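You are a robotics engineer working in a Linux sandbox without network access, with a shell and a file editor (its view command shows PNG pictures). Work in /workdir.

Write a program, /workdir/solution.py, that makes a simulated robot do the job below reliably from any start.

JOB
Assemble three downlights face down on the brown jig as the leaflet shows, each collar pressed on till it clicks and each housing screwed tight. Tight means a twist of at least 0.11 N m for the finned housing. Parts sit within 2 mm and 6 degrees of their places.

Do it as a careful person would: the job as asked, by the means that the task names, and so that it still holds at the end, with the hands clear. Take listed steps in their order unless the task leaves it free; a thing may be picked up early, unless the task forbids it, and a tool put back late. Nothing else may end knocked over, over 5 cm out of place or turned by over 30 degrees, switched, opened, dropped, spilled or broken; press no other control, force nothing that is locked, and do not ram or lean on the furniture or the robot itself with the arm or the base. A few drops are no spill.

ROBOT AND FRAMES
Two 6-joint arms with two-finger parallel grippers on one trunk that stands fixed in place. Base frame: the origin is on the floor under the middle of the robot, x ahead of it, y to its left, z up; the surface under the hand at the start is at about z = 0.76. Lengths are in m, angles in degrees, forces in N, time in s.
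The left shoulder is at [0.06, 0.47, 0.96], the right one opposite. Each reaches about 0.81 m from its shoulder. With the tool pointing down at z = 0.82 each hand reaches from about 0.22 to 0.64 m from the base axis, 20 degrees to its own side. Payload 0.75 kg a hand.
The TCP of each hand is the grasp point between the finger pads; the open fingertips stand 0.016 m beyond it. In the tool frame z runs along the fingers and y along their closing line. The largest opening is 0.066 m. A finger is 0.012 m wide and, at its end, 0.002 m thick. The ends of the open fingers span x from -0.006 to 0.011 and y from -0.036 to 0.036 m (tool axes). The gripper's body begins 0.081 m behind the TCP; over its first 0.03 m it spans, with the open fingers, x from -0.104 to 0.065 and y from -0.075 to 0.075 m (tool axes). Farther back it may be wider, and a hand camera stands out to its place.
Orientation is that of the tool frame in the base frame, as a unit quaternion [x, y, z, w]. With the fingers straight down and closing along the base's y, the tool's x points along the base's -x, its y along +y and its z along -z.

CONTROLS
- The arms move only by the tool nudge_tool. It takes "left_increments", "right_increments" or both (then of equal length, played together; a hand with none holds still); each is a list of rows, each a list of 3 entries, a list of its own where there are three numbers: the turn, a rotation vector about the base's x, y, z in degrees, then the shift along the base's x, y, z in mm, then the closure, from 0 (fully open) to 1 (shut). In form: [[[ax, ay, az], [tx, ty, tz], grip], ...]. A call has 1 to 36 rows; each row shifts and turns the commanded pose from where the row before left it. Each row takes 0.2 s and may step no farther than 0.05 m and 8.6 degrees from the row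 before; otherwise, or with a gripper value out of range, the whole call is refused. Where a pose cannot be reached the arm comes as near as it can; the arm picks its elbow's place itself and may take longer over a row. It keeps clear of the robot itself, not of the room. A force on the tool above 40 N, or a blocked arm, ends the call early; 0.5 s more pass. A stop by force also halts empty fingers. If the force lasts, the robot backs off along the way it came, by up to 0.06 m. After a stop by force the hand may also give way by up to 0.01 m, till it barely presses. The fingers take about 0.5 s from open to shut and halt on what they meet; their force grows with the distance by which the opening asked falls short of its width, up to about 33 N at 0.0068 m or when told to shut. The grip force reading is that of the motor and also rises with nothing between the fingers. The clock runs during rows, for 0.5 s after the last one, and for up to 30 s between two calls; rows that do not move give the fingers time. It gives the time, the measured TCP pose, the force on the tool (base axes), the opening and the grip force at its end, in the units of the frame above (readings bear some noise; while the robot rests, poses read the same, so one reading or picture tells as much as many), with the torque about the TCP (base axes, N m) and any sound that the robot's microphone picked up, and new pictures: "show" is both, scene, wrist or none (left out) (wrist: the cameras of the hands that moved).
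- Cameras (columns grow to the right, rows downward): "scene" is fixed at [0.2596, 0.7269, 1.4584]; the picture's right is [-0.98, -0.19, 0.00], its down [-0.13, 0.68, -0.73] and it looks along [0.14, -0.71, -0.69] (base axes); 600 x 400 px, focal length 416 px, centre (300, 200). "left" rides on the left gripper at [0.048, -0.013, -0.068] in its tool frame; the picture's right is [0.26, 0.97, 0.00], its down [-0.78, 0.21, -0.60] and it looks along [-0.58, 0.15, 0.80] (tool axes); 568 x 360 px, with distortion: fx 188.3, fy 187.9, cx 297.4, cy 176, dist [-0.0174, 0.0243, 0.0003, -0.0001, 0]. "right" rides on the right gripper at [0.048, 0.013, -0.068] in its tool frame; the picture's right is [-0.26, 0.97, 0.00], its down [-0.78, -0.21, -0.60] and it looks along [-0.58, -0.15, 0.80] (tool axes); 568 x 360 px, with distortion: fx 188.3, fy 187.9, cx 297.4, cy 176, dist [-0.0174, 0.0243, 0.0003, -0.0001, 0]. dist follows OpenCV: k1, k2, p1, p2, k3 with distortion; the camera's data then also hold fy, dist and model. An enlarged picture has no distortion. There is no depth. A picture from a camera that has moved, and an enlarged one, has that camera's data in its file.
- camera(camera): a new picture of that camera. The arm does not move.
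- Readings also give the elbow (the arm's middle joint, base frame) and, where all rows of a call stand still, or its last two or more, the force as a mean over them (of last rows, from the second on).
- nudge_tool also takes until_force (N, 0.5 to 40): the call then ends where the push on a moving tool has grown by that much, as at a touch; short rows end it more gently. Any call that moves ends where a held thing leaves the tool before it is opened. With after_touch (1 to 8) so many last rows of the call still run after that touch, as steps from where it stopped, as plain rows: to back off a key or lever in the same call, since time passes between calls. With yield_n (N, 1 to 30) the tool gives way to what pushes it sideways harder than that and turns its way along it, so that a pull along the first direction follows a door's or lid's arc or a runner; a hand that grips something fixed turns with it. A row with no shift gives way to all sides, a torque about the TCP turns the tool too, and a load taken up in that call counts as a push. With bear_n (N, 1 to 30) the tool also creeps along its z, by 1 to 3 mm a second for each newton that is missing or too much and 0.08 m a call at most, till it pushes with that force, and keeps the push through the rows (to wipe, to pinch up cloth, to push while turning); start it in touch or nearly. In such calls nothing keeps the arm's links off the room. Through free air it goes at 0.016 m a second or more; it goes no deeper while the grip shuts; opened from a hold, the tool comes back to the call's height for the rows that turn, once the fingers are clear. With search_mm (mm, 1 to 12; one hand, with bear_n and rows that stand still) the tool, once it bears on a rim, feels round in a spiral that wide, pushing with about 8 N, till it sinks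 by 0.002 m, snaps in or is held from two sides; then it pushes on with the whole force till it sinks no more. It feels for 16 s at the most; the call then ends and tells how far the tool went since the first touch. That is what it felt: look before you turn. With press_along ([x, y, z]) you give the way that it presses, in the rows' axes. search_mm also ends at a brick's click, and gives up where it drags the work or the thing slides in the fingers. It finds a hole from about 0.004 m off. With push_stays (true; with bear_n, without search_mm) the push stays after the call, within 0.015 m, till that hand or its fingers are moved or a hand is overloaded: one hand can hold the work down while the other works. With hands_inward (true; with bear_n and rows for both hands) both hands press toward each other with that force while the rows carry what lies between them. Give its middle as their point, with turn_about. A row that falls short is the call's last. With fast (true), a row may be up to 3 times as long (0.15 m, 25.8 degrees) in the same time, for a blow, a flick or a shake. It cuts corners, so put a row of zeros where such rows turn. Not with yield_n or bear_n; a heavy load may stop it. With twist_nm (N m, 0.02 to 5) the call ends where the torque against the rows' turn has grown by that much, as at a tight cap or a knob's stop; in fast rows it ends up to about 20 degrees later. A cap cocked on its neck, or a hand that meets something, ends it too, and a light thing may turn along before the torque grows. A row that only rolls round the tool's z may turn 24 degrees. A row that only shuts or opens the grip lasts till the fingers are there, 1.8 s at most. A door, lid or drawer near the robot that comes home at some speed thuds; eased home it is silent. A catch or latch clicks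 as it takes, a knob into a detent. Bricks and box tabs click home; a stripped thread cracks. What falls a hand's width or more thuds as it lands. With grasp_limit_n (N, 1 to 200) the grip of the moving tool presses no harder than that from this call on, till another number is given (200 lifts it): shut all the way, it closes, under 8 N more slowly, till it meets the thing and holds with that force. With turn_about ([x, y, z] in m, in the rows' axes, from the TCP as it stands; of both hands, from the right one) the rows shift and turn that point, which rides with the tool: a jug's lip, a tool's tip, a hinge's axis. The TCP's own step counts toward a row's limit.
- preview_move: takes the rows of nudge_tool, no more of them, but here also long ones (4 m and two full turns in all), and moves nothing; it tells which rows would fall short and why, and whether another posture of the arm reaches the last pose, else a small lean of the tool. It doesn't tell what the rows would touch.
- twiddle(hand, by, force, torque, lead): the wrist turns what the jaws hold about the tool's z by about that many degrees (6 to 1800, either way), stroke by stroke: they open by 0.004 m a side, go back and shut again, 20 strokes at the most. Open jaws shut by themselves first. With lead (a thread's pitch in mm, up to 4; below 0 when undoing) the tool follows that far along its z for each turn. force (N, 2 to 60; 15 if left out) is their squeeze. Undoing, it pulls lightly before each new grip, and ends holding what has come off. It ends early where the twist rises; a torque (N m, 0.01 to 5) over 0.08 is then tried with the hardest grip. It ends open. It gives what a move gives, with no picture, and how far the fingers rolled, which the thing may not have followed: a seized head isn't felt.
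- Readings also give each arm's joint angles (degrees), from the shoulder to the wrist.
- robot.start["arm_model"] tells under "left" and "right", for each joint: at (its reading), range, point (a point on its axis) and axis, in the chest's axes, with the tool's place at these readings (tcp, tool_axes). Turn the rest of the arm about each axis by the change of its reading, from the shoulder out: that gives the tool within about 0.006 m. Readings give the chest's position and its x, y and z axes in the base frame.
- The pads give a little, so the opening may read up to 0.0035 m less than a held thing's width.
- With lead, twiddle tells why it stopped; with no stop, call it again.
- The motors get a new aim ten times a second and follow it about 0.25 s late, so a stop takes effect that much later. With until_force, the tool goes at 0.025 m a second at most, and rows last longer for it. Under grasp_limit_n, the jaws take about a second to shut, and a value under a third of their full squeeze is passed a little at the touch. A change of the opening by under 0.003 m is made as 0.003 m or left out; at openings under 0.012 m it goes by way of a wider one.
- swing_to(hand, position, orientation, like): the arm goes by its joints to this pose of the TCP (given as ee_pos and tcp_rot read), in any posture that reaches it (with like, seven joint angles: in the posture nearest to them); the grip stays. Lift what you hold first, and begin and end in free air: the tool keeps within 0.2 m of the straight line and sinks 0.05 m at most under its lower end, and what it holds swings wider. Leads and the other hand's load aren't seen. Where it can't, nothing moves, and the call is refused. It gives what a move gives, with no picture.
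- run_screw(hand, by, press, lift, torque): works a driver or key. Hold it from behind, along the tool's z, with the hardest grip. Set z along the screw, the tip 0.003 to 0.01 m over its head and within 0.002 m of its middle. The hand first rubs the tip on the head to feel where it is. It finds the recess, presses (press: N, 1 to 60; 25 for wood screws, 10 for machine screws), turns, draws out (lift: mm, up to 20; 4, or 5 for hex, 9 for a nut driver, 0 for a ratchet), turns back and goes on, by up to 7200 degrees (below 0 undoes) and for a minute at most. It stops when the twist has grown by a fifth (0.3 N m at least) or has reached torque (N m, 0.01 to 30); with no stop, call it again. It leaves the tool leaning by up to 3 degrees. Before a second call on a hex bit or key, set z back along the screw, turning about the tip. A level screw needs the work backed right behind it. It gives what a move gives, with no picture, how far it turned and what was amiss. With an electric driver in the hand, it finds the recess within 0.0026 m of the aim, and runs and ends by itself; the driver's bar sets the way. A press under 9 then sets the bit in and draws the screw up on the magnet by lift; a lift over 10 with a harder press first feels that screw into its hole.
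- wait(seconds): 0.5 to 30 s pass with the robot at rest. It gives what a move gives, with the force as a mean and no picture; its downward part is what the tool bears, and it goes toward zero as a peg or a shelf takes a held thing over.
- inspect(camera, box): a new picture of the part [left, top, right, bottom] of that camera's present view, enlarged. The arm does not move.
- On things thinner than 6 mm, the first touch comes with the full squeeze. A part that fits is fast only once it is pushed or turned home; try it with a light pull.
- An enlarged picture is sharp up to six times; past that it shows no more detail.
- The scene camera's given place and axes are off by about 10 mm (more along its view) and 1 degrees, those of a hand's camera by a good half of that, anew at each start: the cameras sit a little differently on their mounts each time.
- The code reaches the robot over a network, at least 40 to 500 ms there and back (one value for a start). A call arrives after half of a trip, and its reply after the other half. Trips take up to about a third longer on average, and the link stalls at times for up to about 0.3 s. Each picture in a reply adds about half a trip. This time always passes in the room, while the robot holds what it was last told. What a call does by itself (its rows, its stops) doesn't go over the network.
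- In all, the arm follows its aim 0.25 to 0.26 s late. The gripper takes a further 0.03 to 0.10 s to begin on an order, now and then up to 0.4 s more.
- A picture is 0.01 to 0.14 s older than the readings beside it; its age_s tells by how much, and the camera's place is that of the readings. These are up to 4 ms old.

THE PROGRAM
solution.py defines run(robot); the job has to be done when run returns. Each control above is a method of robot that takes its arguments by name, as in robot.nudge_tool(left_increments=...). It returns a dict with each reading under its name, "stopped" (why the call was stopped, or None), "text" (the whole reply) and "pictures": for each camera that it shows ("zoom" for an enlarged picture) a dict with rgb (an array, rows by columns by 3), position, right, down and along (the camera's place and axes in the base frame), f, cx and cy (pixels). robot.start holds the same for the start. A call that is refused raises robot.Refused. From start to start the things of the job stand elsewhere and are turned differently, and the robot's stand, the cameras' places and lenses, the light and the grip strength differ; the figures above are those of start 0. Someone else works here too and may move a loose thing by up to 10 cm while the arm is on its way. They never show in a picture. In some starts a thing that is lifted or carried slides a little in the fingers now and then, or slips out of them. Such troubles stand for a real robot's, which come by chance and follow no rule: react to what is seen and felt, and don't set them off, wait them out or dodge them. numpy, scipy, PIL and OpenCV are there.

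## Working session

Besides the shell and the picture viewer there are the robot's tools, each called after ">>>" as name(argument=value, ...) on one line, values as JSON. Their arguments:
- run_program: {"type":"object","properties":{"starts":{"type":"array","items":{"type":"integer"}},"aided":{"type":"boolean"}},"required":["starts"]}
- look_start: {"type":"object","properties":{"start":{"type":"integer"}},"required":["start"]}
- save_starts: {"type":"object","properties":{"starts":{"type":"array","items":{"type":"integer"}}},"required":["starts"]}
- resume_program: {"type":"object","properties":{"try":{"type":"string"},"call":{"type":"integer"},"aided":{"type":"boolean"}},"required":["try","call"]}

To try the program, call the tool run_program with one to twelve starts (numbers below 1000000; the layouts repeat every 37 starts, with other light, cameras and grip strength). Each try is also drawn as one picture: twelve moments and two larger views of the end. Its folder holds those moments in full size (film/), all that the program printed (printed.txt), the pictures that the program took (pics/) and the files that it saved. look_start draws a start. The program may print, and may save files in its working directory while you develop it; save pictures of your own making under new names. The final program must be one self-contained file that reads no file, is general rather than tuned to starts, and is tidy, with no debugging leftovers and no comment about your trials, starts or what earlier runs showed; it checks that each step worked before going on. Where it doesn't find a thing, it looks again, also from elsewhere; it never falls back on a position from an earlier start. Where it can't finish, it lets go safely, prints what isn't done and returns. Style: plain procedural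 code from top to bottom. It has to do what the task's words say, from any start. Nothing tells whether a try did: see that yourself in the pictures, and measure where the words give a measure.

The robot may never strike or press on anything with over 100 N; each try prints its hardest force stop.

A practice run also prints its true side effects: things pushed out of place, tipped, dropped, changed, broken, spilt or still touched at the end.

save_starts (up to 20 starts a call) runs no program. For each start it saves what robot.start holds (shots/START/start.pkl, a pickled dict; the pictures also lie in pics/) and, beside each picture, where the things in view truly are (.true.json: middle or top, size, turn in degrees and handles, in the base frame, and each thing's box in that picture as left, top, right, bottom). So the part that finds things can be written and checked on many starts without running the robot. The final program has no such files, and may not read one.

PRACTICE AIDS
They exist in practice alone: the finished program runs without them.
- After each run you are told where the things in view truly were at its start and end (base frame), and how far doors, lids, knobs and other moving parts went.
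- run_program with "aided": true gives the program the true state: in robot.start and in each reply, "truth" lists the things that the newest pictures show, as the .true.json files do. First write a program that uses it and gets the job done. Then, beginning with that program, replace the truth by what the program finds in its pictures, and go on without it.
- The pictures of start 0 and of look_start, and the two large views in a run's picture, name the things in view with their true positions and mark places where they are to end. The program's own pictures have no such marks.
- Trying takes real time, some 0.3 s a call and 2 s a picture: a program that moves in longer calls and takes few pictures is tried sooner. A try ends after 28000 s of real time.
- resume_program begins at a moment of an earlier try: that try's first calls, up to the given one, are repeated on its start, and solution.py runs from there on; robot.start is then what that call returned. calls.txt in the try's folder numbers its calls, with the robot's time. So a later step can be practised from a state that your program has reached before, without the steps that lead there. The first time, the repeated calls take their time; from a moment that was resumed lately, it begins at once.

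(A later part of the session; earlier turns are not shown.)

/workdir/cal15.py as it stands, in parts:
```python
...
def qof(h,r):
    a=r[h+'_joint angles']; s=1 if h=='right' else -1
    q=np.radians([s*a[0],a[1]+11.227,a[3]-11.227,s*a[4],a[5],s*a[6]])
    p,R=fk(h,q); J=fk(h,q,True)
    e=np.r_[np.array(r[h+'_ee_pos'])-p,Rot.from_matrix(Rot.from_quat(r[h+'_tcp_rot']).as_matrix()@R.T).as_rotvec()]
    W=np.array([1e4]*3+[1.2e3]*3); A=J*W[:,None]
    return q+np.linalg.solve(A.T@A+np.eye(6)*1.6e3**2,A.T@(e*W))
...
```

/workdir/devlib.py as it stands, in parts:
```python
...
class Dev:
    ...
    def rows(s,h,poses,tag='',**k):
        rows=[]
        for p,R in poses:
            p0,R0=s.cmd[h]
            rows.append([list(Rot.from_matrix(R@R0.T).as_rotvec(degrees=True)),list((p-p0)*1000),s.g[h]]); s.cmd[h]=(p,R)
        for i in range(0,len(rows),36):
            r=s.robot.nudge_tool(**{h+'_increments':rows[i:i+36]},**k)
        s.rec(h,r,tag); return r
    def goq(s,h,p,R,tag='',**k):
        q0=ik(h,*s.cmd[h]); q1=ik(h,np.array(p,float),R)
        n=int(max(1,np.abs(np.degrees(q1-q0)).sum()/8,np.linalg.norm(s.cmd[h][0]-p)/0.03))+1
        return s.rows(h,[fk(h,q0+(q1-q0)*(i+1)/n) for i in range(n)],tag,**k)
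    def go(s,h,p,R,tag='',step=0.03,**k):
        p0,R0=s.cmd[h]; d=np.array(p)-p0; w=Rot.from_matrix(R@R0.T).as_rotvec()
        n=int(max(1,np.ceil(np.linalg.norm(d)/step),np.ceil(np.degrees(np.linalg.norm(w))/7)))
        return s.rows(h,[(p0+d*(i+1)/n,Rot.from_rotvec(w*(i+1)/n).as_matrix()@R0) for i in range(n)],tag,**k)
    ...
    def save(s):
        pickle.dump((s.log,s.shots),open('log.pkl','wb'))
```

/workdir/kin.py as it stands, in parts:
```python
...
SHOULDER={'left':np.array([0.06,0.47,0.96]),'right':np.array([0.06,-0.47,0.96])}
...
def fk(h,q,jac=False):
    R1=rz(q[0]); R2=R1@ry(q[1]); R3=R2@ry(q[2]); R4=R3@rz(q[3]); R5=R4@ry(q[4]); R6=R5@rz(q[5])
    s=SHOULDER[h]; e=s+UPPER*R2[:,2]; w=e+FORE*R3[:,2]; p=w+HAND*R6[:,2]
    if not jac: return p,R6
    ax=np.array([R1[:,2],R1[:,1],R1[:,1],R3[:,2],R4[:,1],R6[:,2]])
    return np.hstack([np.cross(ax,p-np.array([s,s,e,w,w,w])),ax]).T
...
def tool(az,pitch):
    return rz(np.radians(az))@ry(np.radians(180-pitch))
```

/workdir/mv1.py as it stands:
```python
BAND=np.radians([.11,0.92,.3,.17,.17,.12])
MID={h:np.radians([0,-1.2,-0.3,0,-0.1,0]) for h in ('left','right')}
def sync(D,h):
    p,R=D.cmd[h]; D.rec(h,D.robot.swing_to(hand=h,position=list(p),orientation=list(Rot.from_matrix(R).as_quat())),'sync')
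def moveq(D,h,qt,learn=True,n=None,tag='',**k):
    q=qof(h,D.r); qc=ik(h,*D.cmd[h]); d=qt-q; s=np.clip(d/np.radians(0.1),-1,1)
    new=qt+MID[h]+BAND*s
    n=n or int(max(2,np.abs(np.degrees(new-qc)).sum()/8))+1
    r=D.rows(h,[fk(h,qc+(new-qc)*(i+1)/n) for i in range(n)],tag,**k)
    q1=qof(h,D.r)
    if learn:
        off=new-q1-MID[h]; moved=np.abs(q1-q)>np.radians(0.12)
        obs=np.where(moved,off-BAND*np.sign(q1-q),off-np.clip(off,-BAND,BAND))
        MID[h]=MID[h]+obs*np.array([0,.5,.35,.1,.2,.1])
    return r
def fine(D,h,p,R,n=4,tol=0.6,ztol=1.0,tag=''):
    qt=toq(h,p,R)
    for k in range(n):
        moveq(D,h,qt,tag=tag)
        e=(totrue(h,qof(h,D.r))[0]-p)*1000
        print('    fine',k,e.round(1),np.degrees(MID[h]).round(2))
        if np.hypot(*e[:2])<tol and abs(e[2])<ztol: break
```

```bash
cd /workdir; python3 - <<'E'
s=open('devlib.py').read()
s=s.replace("""            rows.append([list(Rot.from_matrix(R@R0.T).as_rotvec(degrees=True)),list((p-p0)*1000),s.g[h]]); s.cmd[h]=(p,R)""",
"""            w=Rot.from_matrix(R@R0.T).as_rotvec(degrees=True).round(2); d=((p-p0)*1000).round(1)
            rows.append([list(w),list(d),s.g[h]]); s.cmd[h]=(p0+d/1000,Rot.from_rotvec(w,degrees=True).as_matrix()@R0)""")
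open('devlib.py','w').write(s)
E
cat kin.py devlib.py cal15.py mv1.py > solution.py; cat >> solution.py <<'E'
def run(robot):
    np.set_printoptions(suppress=True,linewidth=250,precision=1)
    D=Dev(robot); rng=np.random.default_rng(0)
    D.goq('left',[0.3,0.4,1.0],tool(0,0)); h='right'
    res={}
    for trial in range(10):
        P=np.array([[0.47,-0.025,0.81],[0.47,-0.14,0.81],[0.47,0.05,0.81],[0.30,-0.15,0.80],[0.47,-0.025,0.81]][trial%5])+np.r_[rng.uniform(-.01,.01,2),0]
        R=tool([45,40,52,40,20][trial%5]+rng.uniform(-10,10),[18,0,35,0,28][trial%5])
        u=(P-SHOULDER[h])*[1,1,0]; u/=np.linalg.norm(u); t=np.array([-u[1],u[0],0]); U=np.array([u,t,[0,0,1]])
        for name,g,n in (('g.7n1',.7,1),('g.7n3',.7,3),('g1n3',1,3)):
            way=lambda H: P+(u*0.25+t*0.1)*max(H-0.0015,0)+[0,0,H]
            D.goq(h,way(0.07)+np.r_[rng.uniform(-.02,.02,2),0],R); D.go(h,way(0.06),R); D.go(h,way(0.025),R,step=0.008)
            lag=D.cmd[h][0]-fk(h,qof(h,D.r))[0]; out=[]
            for H in (0.018,0.012,0.008,0.0045,0.0015,-0.0015,-0.0045):
                c=D.cmd[h][0]; d=way(H)+lag-c
                D.rows(h,[(c+d*(i+1)/n,R) for i in range(n)],'%d%s'%(trial,name))
                p=fk(h,qof(h,D.r))[0]; out.append(U@(p-way(H))*1000); lag+=g*(D.cmd[h][0]-p-lag)
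            out=np.array(out); res.setdefault(name,[]).append(out)
            print(trial,name.ljust(7),'rad',out[:,0],'tan',out[:,1],'z',out[:,2])
    for k,v in res.items(): print(k.ljust(9),np.sqrt((np.array(v)**2).mean(0)).T.round(2).tolist())
    D.save()
E
```

```text
(no output)
```

>>> run_program(starts=[15])

```text
start 15: the program ran to its end; ended at 351 s after 301 calls; force stops 0; side effects: none; picture: runs/019_start15/film.png
truly, at the start (base frame, m): trim ring middle [0.289, 0.279, 0.766], turned 74.0 degrees; small bowl middle [0.296, 0.081, 0.773], turned 134.0 degrees; led module middle [0.552, -0.006, 0.765], turned 39.0 degrees; trim ring middle [0.412, 0.255, 0.766], turned -102.0 degrees; small bowl middle [0.425, 0.366, 0.773], turned -161.0 degrees; spot lens middle [0.382, 0.054, 0.765], turned -64.0 degrees; led module middle [0.367, -0.06, 0.765], turned 172.0 degrees; trim ring middle [0.563, 0.266, 0.766], turned -89.0 degrees; small bowl middle [0.573, 0.383, 0.773], turned -26.0 degrees; spot lens middle [0.327, -0.159, 0.765], turned -34.0 degrees; led module middle [0.43, -0.274, 0.765], turned -158.0 degrees; small collar middle [0.549, -0.166, 0.771], turned -20.0 degrees; finned housing middle [0.289, -0.4, 0.791], turned 50.0 degrees; small collar middle [0.595, -0.317, 0.771], turned 66.0 degrees; finned housing middle [0.388, -0.356, 0.791], turned -172.0 degrees; small collar middle [0.499, -0.25, 0.771], turned -84.0 degrees
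truly, at the end (base frame, m): trim ring middle [0.289, 0.279, 0.766], turned 74.0 degrees; small bowl middle [0.296, 0.081, 0.773], turned 134.0 degrees; led module middle [0.552, -0.006, 0.765], turned 39.0 degrees; trim ring middle [0.412, 0.255, 0.766], turned -102.0 degrees; small bowl middle [0.425, 0.366, 0.773], turned -161.0 degrees; led module middle [0.367, -0.06, 0.765], turned 172.0 degrees; trim ring middle [0.563, 0.266, 0.766], turned -89.0 degrees; small bowl middle [0.573, 0.383, 0.773], turned -26.0 degrees; spot lens middle [0.289, -0.246, 0.765], turned -32.0 degrees; led module middle [0.43, -0.274, 0.765], turned -158.0 degrees; small collar middle [0.549, -0.166, 0.771], turned -20.0 degrees; small collar middle [0.595, -0.317, 0.771], turned 66.0 degrees; finned housing middle [0.388, -0.356, 0.791], turned -172.0 degrees; small collar middle [0.499, -0.25, 0.771], turned -84.0 degrees; finned housing middle [0.636, -0.139, 0.791], turned -79.0 degrees; downlight leaflet middle [0.72, 0.204, 0.893], turned -91.0 degrees
0.2 0.2 0.7]
4 g1n3    rad [-0.2  0.4 -0.2  0.6 -0.3 -0.   0.2] tan [-0.1 -0.6 -0.4 -0.3 -0.1 -0.1  0. ] z [-1.2  1.6 -1.   0.4 -0.2  0.3 -0.4]
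5 g.7n1   rad [-1.   2.2 -0.1 -0.6 -0.3  0.4  0.7] tan [ 0.3  0.3 -0.   0.1  0.2 -0.6 -0.5] z [ 0.1  2.6 -1.6 -1.3  0.1  2.9  0.3]
5 g.7n3   rad [-0.7  2.   0.9  0.5  0.6  0.3  0.4] tan [ 0.1  0.2  0.6 -0.7 -0.2 -0.1 -0.2] z [1.9 6.4 2.2 1.8 1.8 2.5 3.8]
5 g1n3    rad [-1.3  1.3  3.3 -0.6  0.   0.4  1.2] tan [ 1.1  0.1 -0.2 -0.   0.1 -0.9 -0.9] z [ 1.3  8.2  5.9 -2.6  0.2  2.2  4. ]
6 g.7n1   rad [-1.8  0.9  3.4  1.1 -0.4  0.4 -0.5] tan [ 1.1 -0.7 -0.5 -0.   0.   0.2  0.1] z [0.2 6.1 6.5 1.9 0.5 2.9 1.3]
6 g.7n3   rad [-0.4  0.6  0.  -0.1  0.  -0.5 -1.3] tan [ 0.3 -0.1  0.3  0.4  0.1 -1.  -0.9] z [-0.3 -0.3 -0.6  0.4  0.4 -0.2 -1.3]
6 g1n3    rad [ 0.1 -0.2 -0.8  0.7  1.1 -0.1 -0.5] tan [-0.1 -0.6 -0.5 -0.1  0.1  0.  -0.1] z [ 0.4  0.3 -0.8 -0.6  1.   0.5 -1. ]
7 g.7n1   rad [-1.5  0.8  2.4  1.9 -0.2  0.7  1.2] tan [ 1.3 -0.7 -0.3  0.1  0.5  0.4 -0.4] z [-1.1  5.5  7.   5.8  1.2  4.8  4.7]
7 g.7n3   rad [-0.3 -0.   0.2  0.2 -0.2 -1.  -2.5] tan [-0.3  0.2  0.4 -0.7 -0.5 -0.3 -0.3] z [ 0.1  0.4  0.9 -0.3 -0.1 -0.4 -2.3]
7 g1n3    rad [-4.8  2.7  2.3 -0.5  0.1  1.4  0.8] tan [-0.7 -0.4 -0.4 -0.2  0.2  0.2  0.1] z [-8.5  9.3  5.9  0.3  2.3  5.6  3.4]
8 g.7n1   rad [ 0.1  0.6  0.1 -0.1 -0.6 -0.4 -0.2] tan [ 0.1  0.5 -0.1  0.   0.   0.  -0.2] z [ 0.1 -0.3  0.1 -0.2 -0.   0.1 -0.2]
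8 g.7n3   rad [-1.2 -0.4 -0.   0.3 -0.2 -0.6 -0.4] tan [ 0.2  0.1 -0.8 -0.4 -0.4 -0.4 -0.4] z [-1.   0.5  0.4  0.6  0.8 -0.1 -0.6]
8 g1n3    rad [-1.  -0.   0.1  0.6 -0.3 -0.5 -0. ] tan [-0.7 -0.7 -0.3  0.2  0.4  0.3  0.3] z [-0.5 -0.1 -0.8  1.1  0.1 -0.1  0.8]
9 g.7n1   rad [-0.1  1.1  0.5 -0.  -0.  -0.4 -0.7] tan [-0.  -0.2 -0.   0.1 -0.7 -1.  -1.1] z [ 1.8  0.  -0.1 -0.5  0.2 -0.6  0.2]
9 g.7n3   rad [-0.7  1.8  1.4  0.9  0.4  0.4  0.5] tan [0.1 0.2 0.3 0.4 0.2 0.1 0.2] z [1.2 6.5 5.8 3.9 1.8 1.  0.3]
9 g1n3    rad [-1.4  3.   0.5 -0.4  0.3 -0.3 -0.7] tan [ 0.2  0.8  0.6 -1.2 -0.8 -1.3 -1.3] z [ 3.   4.6  0.5 -0.5  1.1 -0.3 -1.4]
g.7n1     [[1.1, 1.01, 1.61, 0.79, 0.44, 0.52, 0.89], [0.75, 0.44, 0.3, 0.24, 0.32, 0.53, 0.51], [1.85, 3.47, 3.61, 2.0, 0.91, 2.2, 2.13]]
g.7n3     [[1.35, 1.4, 1.73, 0.85, 0.52, 0.85, 1.45], [0.57, 0.48, 0.52, 0.48, 0.33, 0.5, 0.5], [1.1, 5.36, 4.32, 2.15, 1.24, 2.26, 2.95]]
g1n3      [[1.9, 2.02, 1.57, 0.56, 0.77, 0.86, 1.32], [0.69, 0.81, 0.58, 0.62, 0.33, 0.6, 0.56], [3.16, 6.06, 3.31, 1.27, 1.73, 2.73, 2.68]]
```

```bash
cd /workdir; cat $(ls -d runs/0*_start15 | tail -1)/printed.txt
```

```text
0 g.7n1   rad [ 0.4  0.1 -0.   0.4  0.4 -0.8 -1.7] tan [-0.3  0.1 -0.2 -0.2  0.1  0.3  0. ] z [ 5.3  1.6  0.3 -0.5 -0.8 -0.5 -1.8]
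0 g.7n3   rad [-1.1  2.5  0.9 -0.4  0.1  0.   1.7] tan [-0.9 -0.7  0.   0.5 -0.1  0.   0.1] z [0.5 7.2 2.5 0.4 1.2 3.3 6.8]
0 g1n3    rad [-2.7  1.8  2.5 -1.  -0.4  0.3  2.7] tan [-0.3 -0.5  0.   0.4  0.2  0.4  0.4] z [-2.4  7.4  5.6 -2.4  0.6  3.8  5.5]
1 g.7n1   rad [-2.   1.   2.7 -0.3  0.9  0.8  1.5] tan [-0.4  0.  -0.  -0.1  0.1 -0.8 -0.8] z [ 0.4  6.6  5.9 -0.2  2.4  2.8  4.2]
1 g.7n3   rad [-2.8  0.3  3.5  1.6 -0.4 -0.2  1.4] tan [ 1.  -0.2 -0.5 -0.6 -0.3 -0.4 -0.4] z [-0.7  6.6  7.8  2.3 -1.1  1.6  3.8]
1 g1n3    rad [-0.7  3.3 -0.6 -0.1  1.6 -1.  -0.7] tan [-0.4 -0.7 -0.3 -0.   0.4  0.2 -0.2] z [ 2.7  8.7 -1.2  0.7  2.8 -0.7  2.1]
2 g.7n1   rad [-0.2  0.4 -0.2 -0.2 -0.1 -0.2 -0.3] tan [-1.3 -0.7 -0.4 -0.1  0.2  0.5  0.2] z [ 0.9  0.  -0.7  0.5  0.2  0.3 -0.3]
2 g.7n3   rad [-1.7  1.4  2.9  1.   0.2  1.   0.4] tan [ 0.2  0.3 -0.5 -0.3 -0.3 -0.4 -0.7] z [-1.8  6.4  7.8  3.5  2.2  5.3  1.5]
2 g1n3    rad [-0.2  2.9  0.6 -0.1  1.3  1.1 -0.6] tan [-0.4 -1.7 -1.3 -1.5  0.2  0.8  0.6] z [1.1 7.7 2.  1.  3.8 4.6 2.1]
3 g.7n1   rad [-0.1  1.   0.1  0.4 -0.3 -0.3  0. ] tan [-0.5  0.1  0.5  0.6  0.3  0.  -0.1] z [-0.5  0.2  0.  -0.   0.2  0.2 -0.2]
3 g.7n3   rad [-0.6  0.4  0.6  0.1 -1.3 -2.  -2.7] tan [-1.  -1.1 -0.7 -0.4 -0.1 -0.  -0.1] z [ 0.1 -0.5 -0.6  1.4 -0.8 -1.4 -1.4]
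3 g1n3    rad [ 0.3 -0.3  0.3  0.4 -0.1 -1.7 -2.6] tan [-1.4 -1.  -0.6 -0.1  0.2  0.3  0.3] z [ 0.6 -0.2 -0.  -0.3  0.4 -1.2 -1.3]
4 g.7n1   rad [-1.2  0.4 -0.9 -0.6  0.5  0.2  0.4] tan [-0.4  0.1  0.2 -0.4 -0.3 -0.5 -0.5] z [-0.3 -0.3 -1.2  0.6 -0.4  0.4  0.5]
4 g.7n3   rad [-1.7  1.8  2.3  1.5  0.3  0.3 -0.5] tan [ 0.2  0.5  0.6  0.2 -0.6 -0.9 -0.8] z [1.3 8.1 4.3 2.6 0.2 0.2 0.7]
4 g1n3    rad [-0.2  0.4 -0.2  0.6 -0.3 -0.   0.2] tan [-0.1 -0.6 -0.4 -0.3 -0.1 -0.1  0. ] z [-1.2  1.6 -1.   0.4 -0.2  0.3 -0.4]
5 g.7n1   rad [-1.   2.2 -0.1 -0.6 -0.3  0.4  0.7] tan [ 0.3  0.3 -0.   0.1  0.2 -0.6 -0.5] z [ 0.1  2.6 -1.6 -1.3  0.1  2.9  0.3]
5 g.7n3   rad [-0.7  2.   0.9  0.5  0.6  0.3  0.4] tan [ 0.1  0.2  0.6 -0.7 -0.2 -0.1 -0.2] z [1.9 6.4 2.2 1.8 1.8 2.5 3.8]
5 g1n3    rad [-1.3  1.3  3.3 -0.6  0.   0.4  1.2] tan [ 1.1  0.1 -0.2 -0.   0.1 -0.9 -0.9] z [ 1.3  8.2  5.9 -2.6  0.2  2.2  4. ]
6 g.7n1   rad [-1.8  0.9  3.4  1.1 -0.4  0.4 -0.5] tan [ 1.1 -0.7 -0.5 -0.   0.   0.2  0.1] z [0.2 6.1 6.5 1.9 0.5 2.9 1.3]
6 g.7n3   rad [-0.4  0.6  0.  -0.1  0.  -0.5 -1.3] tan [ 0.3 -0.1  0.3  0.4  0.1 -1.  -0.9] z [-0.3 -0.3 -0.6  0.4  0.4 -0.2 -1.3]
6 g1n3    rad [ 0.1 -0.2 -0.8  0.7  1.1 -0.1 -0.5] tan [-0.1 -0.6 -0.5 -0.1  0.1  0.  -0.1] z [ 0.4  0.3 -0.8 -0.6  1.   0.5 -1. ]
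7 g.7n1   rad [-1.5  0.8  2.4  1.9 -0.2  0.7  1.2] tan [ 1.3 -0.7 -0.3  0.1  0.5  0.4 -0.4] z [-1.1  5.5  7.   5.8  1.2  4.8  4.7]
7 g.7n3   rad [-0.3 -0.   0.2  0.2 -0.2 -1.  -2.5] tan [-0.3  0.2  0.4 -0.7 -0.5 -0.3 -0.3] z [ 0.1  0.4  0.9 -0.3 -0.1 -0.4 -2.3]
7 g1n3    rad [-4.8  2.7  2.3 -0.5  0.1  1.4  0.8] tan [-0.7 -0.4 -0.4 -0.2  0.2  0.2  0.1] z [-8.5  9.3  5.9  0.3  2.3  5.6  3.4]
8 g.7n1   rad [ 0.1  0.6  0.1 -0.1 -0.6 -0.4 -0.2] tan [ 0.1  0.5 -0.1  0.   0.   0.  -0.2] z [ 0.1 -0.3  0.1 -0.2 -0.   0.1 -0.2]
8 g.7n3   rad [-1.2 -0.4 -0.   0.3 -0.2 -0.6 -0.4] tan [ 0.2  0.1 -0.8 -0.4 -0.4 -0.4 -0.4] z [-1.   0.5  0.4  0.6  0.8 -0.1 -0.6]
8 g1n3    rad [-1.  -0.   0.1  0.6 -0.3 -0.5 -0. ] tan [-0.7 -0.7 -0.3  0.2  0.4  0.3  0.3] z [-0.5 -0.1 -0.8  1.1  0.1 -0.1  0.8]
9 g.7n1   rad [-0.1  1.1  0.5 -0.  -0.  -0.4 -0.7] tan [-0.  -0.2 -0.   0.1 -0.7 -1.  -1.1] z [ 1.8  0.  -0.1 -0.5  0.2 -0.6  0.2]
9 g.7n3   rad [-0.7  1.8  1.4  0.9  0.4  0.4  0.5] tan [0.1 0.2 0.3 0.4 0.2 0.1 0.2] z [1.2 6.5 5.8 3.9 1.8 1.  0.3]
9 g1n3    rad [-1.4  3.   0.5 -0.4  0.3 -0.3 -0.7] tan [ 0.2  0.8  0.6 -1.2 -0.8 -1.3 -1.3] z [ 3.   4.6  0.5 -0.5  1.1 -0.3 -1.4]
g.7n1     [[1.1, 1.01, 1.61, 0.79, 0.44, 0.52, 0.89], [0.75, 0.44, 0.3, 0.24, 0.32, 0.53, 0.51], [1.85, 3.47, 3.61, 2.0, 0.91, 2.2, 2.13]]
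g.7n3     [[1.35, 1.4, 1.73, 0.85, 0.52, 0.85, 1.45], [0.57, 0.48, 0.52, 0.48, 0.33, 0.5, 0.5], [1.1, 5.36, 4.32, 2.15, 1.24, 2.26, 2.95]]
g1n3      [[1.9, 2.02, 1.57, 0.56, 0.77, 0.86, 1.32], [0.69, 0.81, 0.58, 0.62, 0.33, 0.6, 0.56], [3.16, 6.06, 3.31, 1.27, 1.73, 2.73, 2.68]]
```

```bash
cd /workdir; ls; cat kin.py devlib.py cal15.py mv1.py
```

```text
ba1.pkl
ba1.py
cal15.py
devlib.py
kin.py
montage.py
mv1.py
pics
runs
shots
solution.py
start0
t1.py
t2.py
t3.py
t4.py
t5.py
t6.py
t7.py
t8.py
t9.py
tv.py
v
import numpy as np
from scipy.spatial.transform import Rotation as Rot
SHOULDER={'left':np.array([0.06,0.47,0.96]),'right':np.array([0.06,-0.47,0.96])}
UPPER,FORE,HAND=0.30585,0.300,0.1998
def rx(a): c,s=np.cos(a),np.sin(a); return np.array([[1,0,0],[0,c,-s],[0,s,c]])
def ry(a): c,s=np.cos(a),np.sin(a); return np.array([[c,0,s],[0,1,0],[-s,0,c]])
def rz(a): c,s=np.cos(a),np.sin(a); return np.array([[c,-s,0],[s,c,0],[0,0,1]])
def fk(h,q,jac=False):
    R1=rz(q[0]); R2=R1@ry(q[1]); R3=R2@ry(q[2]); R4=R3@rz(q[3]); R5=R4@ry(q[4]); R6=R5@rz(q[5])
    s=SHOULDER[h]; e=s+UPPER*R2[:,2]; w=e+FORE*R3[:,2]; p=w+HAND*R6[:,2]
    if not jac: return p,R6
    ax=np.array([R1[:,2],R1[:,1],R1[:,1],R3[:,2],R4[:,1],R6[:,2]])
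    return np.hstack([np.cross(ax,p-np.array([s,s,e,w,w,w])),ax]).T
def ik(h,p,R):
    w=p-HAND*R[:,2]-SHOULDER[h]
    d=np.linalg.norm(w)
    c=(d*d-UPPER**2-FORE**2)/(2*UPPER*FORE)
    if abs(c)>1: return None
    q0=np.arctan2(w[1],w[0]); q2=np.arccos(c)
    q1=np.arctan2(np.hypot(w[0],w[1]),w[2])-np.arctan2(FORE*np.sin(q2),UPPER+FORE*c)
    M=(rz(q0)@ry(q1+q2)).T@R
    return np.array([q0,q1,q2,np.arctan2(M[1,2],M[0,2]),np.arccos(np.clip(M[2,2],-1,1)),np.arctan2(M[2,1],-M[2,0])])
def tool(az,pitch):
    return rz(np.radians(az))@ry(np.radians(180-pitch))
import pickle
class Dev:
    def __init__(s,robot):
        s.robot=robot; s.r=robot.start; s.log=[]; s.shots=[]
        s.cmd={h:(np.array(s.r[h+'_ee_pos']),Rot.from_quat(s.r[h+'_tcp_rot']).as_matrix()) for h in ('left','right')}
        s.g={'left':0,'right':0}
    def rec(s,h,r,tag):
        s.r=r; s.log.append((tag,h,s.cmd[h],{k:v for k,v in r.items() if k not in('pictures','truth')}))
    def rows(s,h,poses,tag='',**k):
        rows=[]
        for p,R in poses:
            p0,R0=s.cmd[h]
            w=Rot.from_matrix(R@R0.T).as_rotvec(degrees=True).round(2); d=((p-p0)*1000).round(1)
            rows.append([list(w),list(d),s.g[h]]); s.cmd[h]=(p0+d/1000,Rot.from_rotvec(w,degrees=True).as_matrix()@R0)
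        for i in range(0,len(rows),36):
            r=s.robot.nudge_tool(**{h+'_increments':rows[i:i+36]},**k)
        s.rec(h,r,tag); return r
    def goq(s,h,p,R,tag='',**k):
        q0=ik(h,*s.cmd[h]); q1=ik(h,np.array(p,float),R)
        n=int(max(1,np.abs(np.degrees(q1-q0)).sum()/8,np.linalg.norm(s.cmd[h][0]-p)/0.03))+1
        return s.rows(h,[fk(h,q0+(q1-q0)*(i+1)/n) for i in range(n)],tag,**k)
    def go(s,h,p,R,tag='',step=0.03,**k):
        p0,R0=s.cmd[h]; d=np.array(p)-p0; w=Rot.from_matrix(R@R0.T).as_rotvec()
        n=int(max(1,np.ceil(np.linalg.norm(d)/step),np.ceil(np.degrees(np.linalg.norm(w))/7)))
        return s.rows(h,[(p0+d*(i+1)/n,Rot.from_rotvec(w*(i+1)/n).as_matrix()@R0) for i in range(n)],tag,**k)
    def shot(s,h,tag,box=None):
        r=s.robot.inspect(camera=h,box=box or [0,0,568,360])
        s.shots.append((tag,h,r['pictures']['zoom'],s.cmd.get(h),{k:v for k,v in s.r.items() if k not in('pictures','truth')}))
    def save(s):
        pickle.dump((s.log,s.shots),open('log.pkl','wb'))
CAL={'right':np.array([3.1,3.5,-0.5,-20.7,32.5,49.5,-1.9,0.9,1.8,0.3,0.7,27.4,5.1,1.6,-0.1])/1000,
     'left':np.array([-1.5,-2.4,1.1,-5.9,37.8,12.9,-2.3,-2.1,6.3,-17.3,0.2,15.7,9.,2.3,1.5])/1000}
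for _h in CAL: CAL[_h][5]+=CAL[_h][11]; CAL[_h][11]=0
def qof(h,r):
    a=r[h+'_joint angles']; s=1 if h=='right' else -1
    q=np.radians([s*a[0],a[1]+11.227,a[3]-11.227,s*a[4],a[5],s*a[6]])
    p,R=fk(h,q); J=fk(h,q,True)
    e=np.r_[np.array(r[h+'_ee_pos'])-p,Rot.from_matrix(Rot.from_quat(r[h+'_tcp_rot']).as_matrix()@R.T).as_rotvec()]
    W=np.array([1e4]*3+[1.2e3]*3); A=J*W[:,None]
    return q+np.linalg.solve(A.T@A+np.eye(6)*1.6e3**2,A.T@(e*W))
def toq(h,p,R): return ik(h,np.array(p)-CAL[h][12:],R)-CAL[h][:6]
def toread(h,p,R): return fk(h,toq(h,p,R))
def totrue(h,q):
    p,R=fk(h,q+CAL[h][:6]); return p+CAL[h][12:],R
BAND=np.radians([.15,0.95,.3,.18,.25,.15])
MID={'left':np.zeros(6),'right':np.zeros(6)}
def moveq(D,h,qt,speed=1,**k):
    q=qof(h,D.r); qc=ik(h,*D.cmd[h]); d=qt-q
    new=np.where(np.abs(d)<0.0007,qc,qt+MID[h]+BAND*np.sign(d))
    n=int(max(3,np.abs(np.degrees(new-qc)).sum()/8*speed))+1
    D.rows(h,[fk(h,qc+(new-qc)*(i+1)/n) for i in range(n)],**k)
    q1=qof(h,D.r); moved=(np.abs(q1-q)>0.002)&(np.sign(q1-q)==np.sign(d))
    obs=new-q1-BAND*np.sign(d)
    stuck=~moved&(np.sign(d)*(obs-MID[h])>0)
    MID[h]=np.where(moved,MID[h]+np.where(np.abs(d)>0.05,0.9,0.6)*(obs-MID[h]),np.where(stuck,obs,MID[h]))
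def fine(D,h,p,R,n=4,tol=0.6,verbose=False):
    qt=toq(h,p,R)
    for k in range(n):
        moveq(D,h,qt)
        q=qof(h,D.r); e=(totrue(h,q)[0]-p)*1000
        if verbose: print('  fine',k,e.round(1),np.degrees(qt-q).round(2),np.degrees(MID[h]).round(2))
        if np.abs(e).max()<tol: break
    print('fine',k,e.round(1))
BAND=np.radians([.11,0.92,.3,.17,.17,.12])
MID={h:np.radians([0,-1.2,-0.3,0,-0.1,0]) for h in ('left','right')}
def sync(D,h):
    p,R=D.cmd[h]; D.rec(h,D.robot.swing_to(hand=h,position=list(p),orientation=list(Rot.from_matrix(R).as_quat())),'sync')
def moveq(D,h,qt,learn=True,n=None,tag='',**k):
    q=qof(h,D.r); qc=ik(h,*D.cmd[h]); d=qt-q; s=np.clip(d/np.radians(0.1),-1,1)
    new=qt+MID[h]+BAND*s
    n=n or int(max(2,np.abs(np.degrees(new-qc)).sum()/8))+1
    r=D.rows(h,[fk(h,qc+(new-qc)*(i+1)/n) for i in range(n)],tag,**k)
    q1=qof(h,D.r)
    if learn:
        off=new-q1-MID[h]; moved=np.abs(q1-q)>np.radians(0.12)
        obs=np.where(moved,off-BAND*np.sign(q1-q),off-np.clip(off,-BAND,BAND))
        MID[h]=MID[h]+obs*np.array([0,.5,.35,.1,.2,.1])
    return r
def fine(D,h,p,R,n=4,tol=0.6,ztol=1.0,tag=''):
    qt=toq(h,p,R)
    for k in range(n):
        moveq(D,h,qt,tag=tag)
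        e=(totrue(h,qof(h,D.r))[0]-p)*1000
        print('    fine',k,e.round(1),np.degrees(MID[h]).round(2))
        if np.hypot(*e[:2])<tol and abs(e[2])<ztol: break
```

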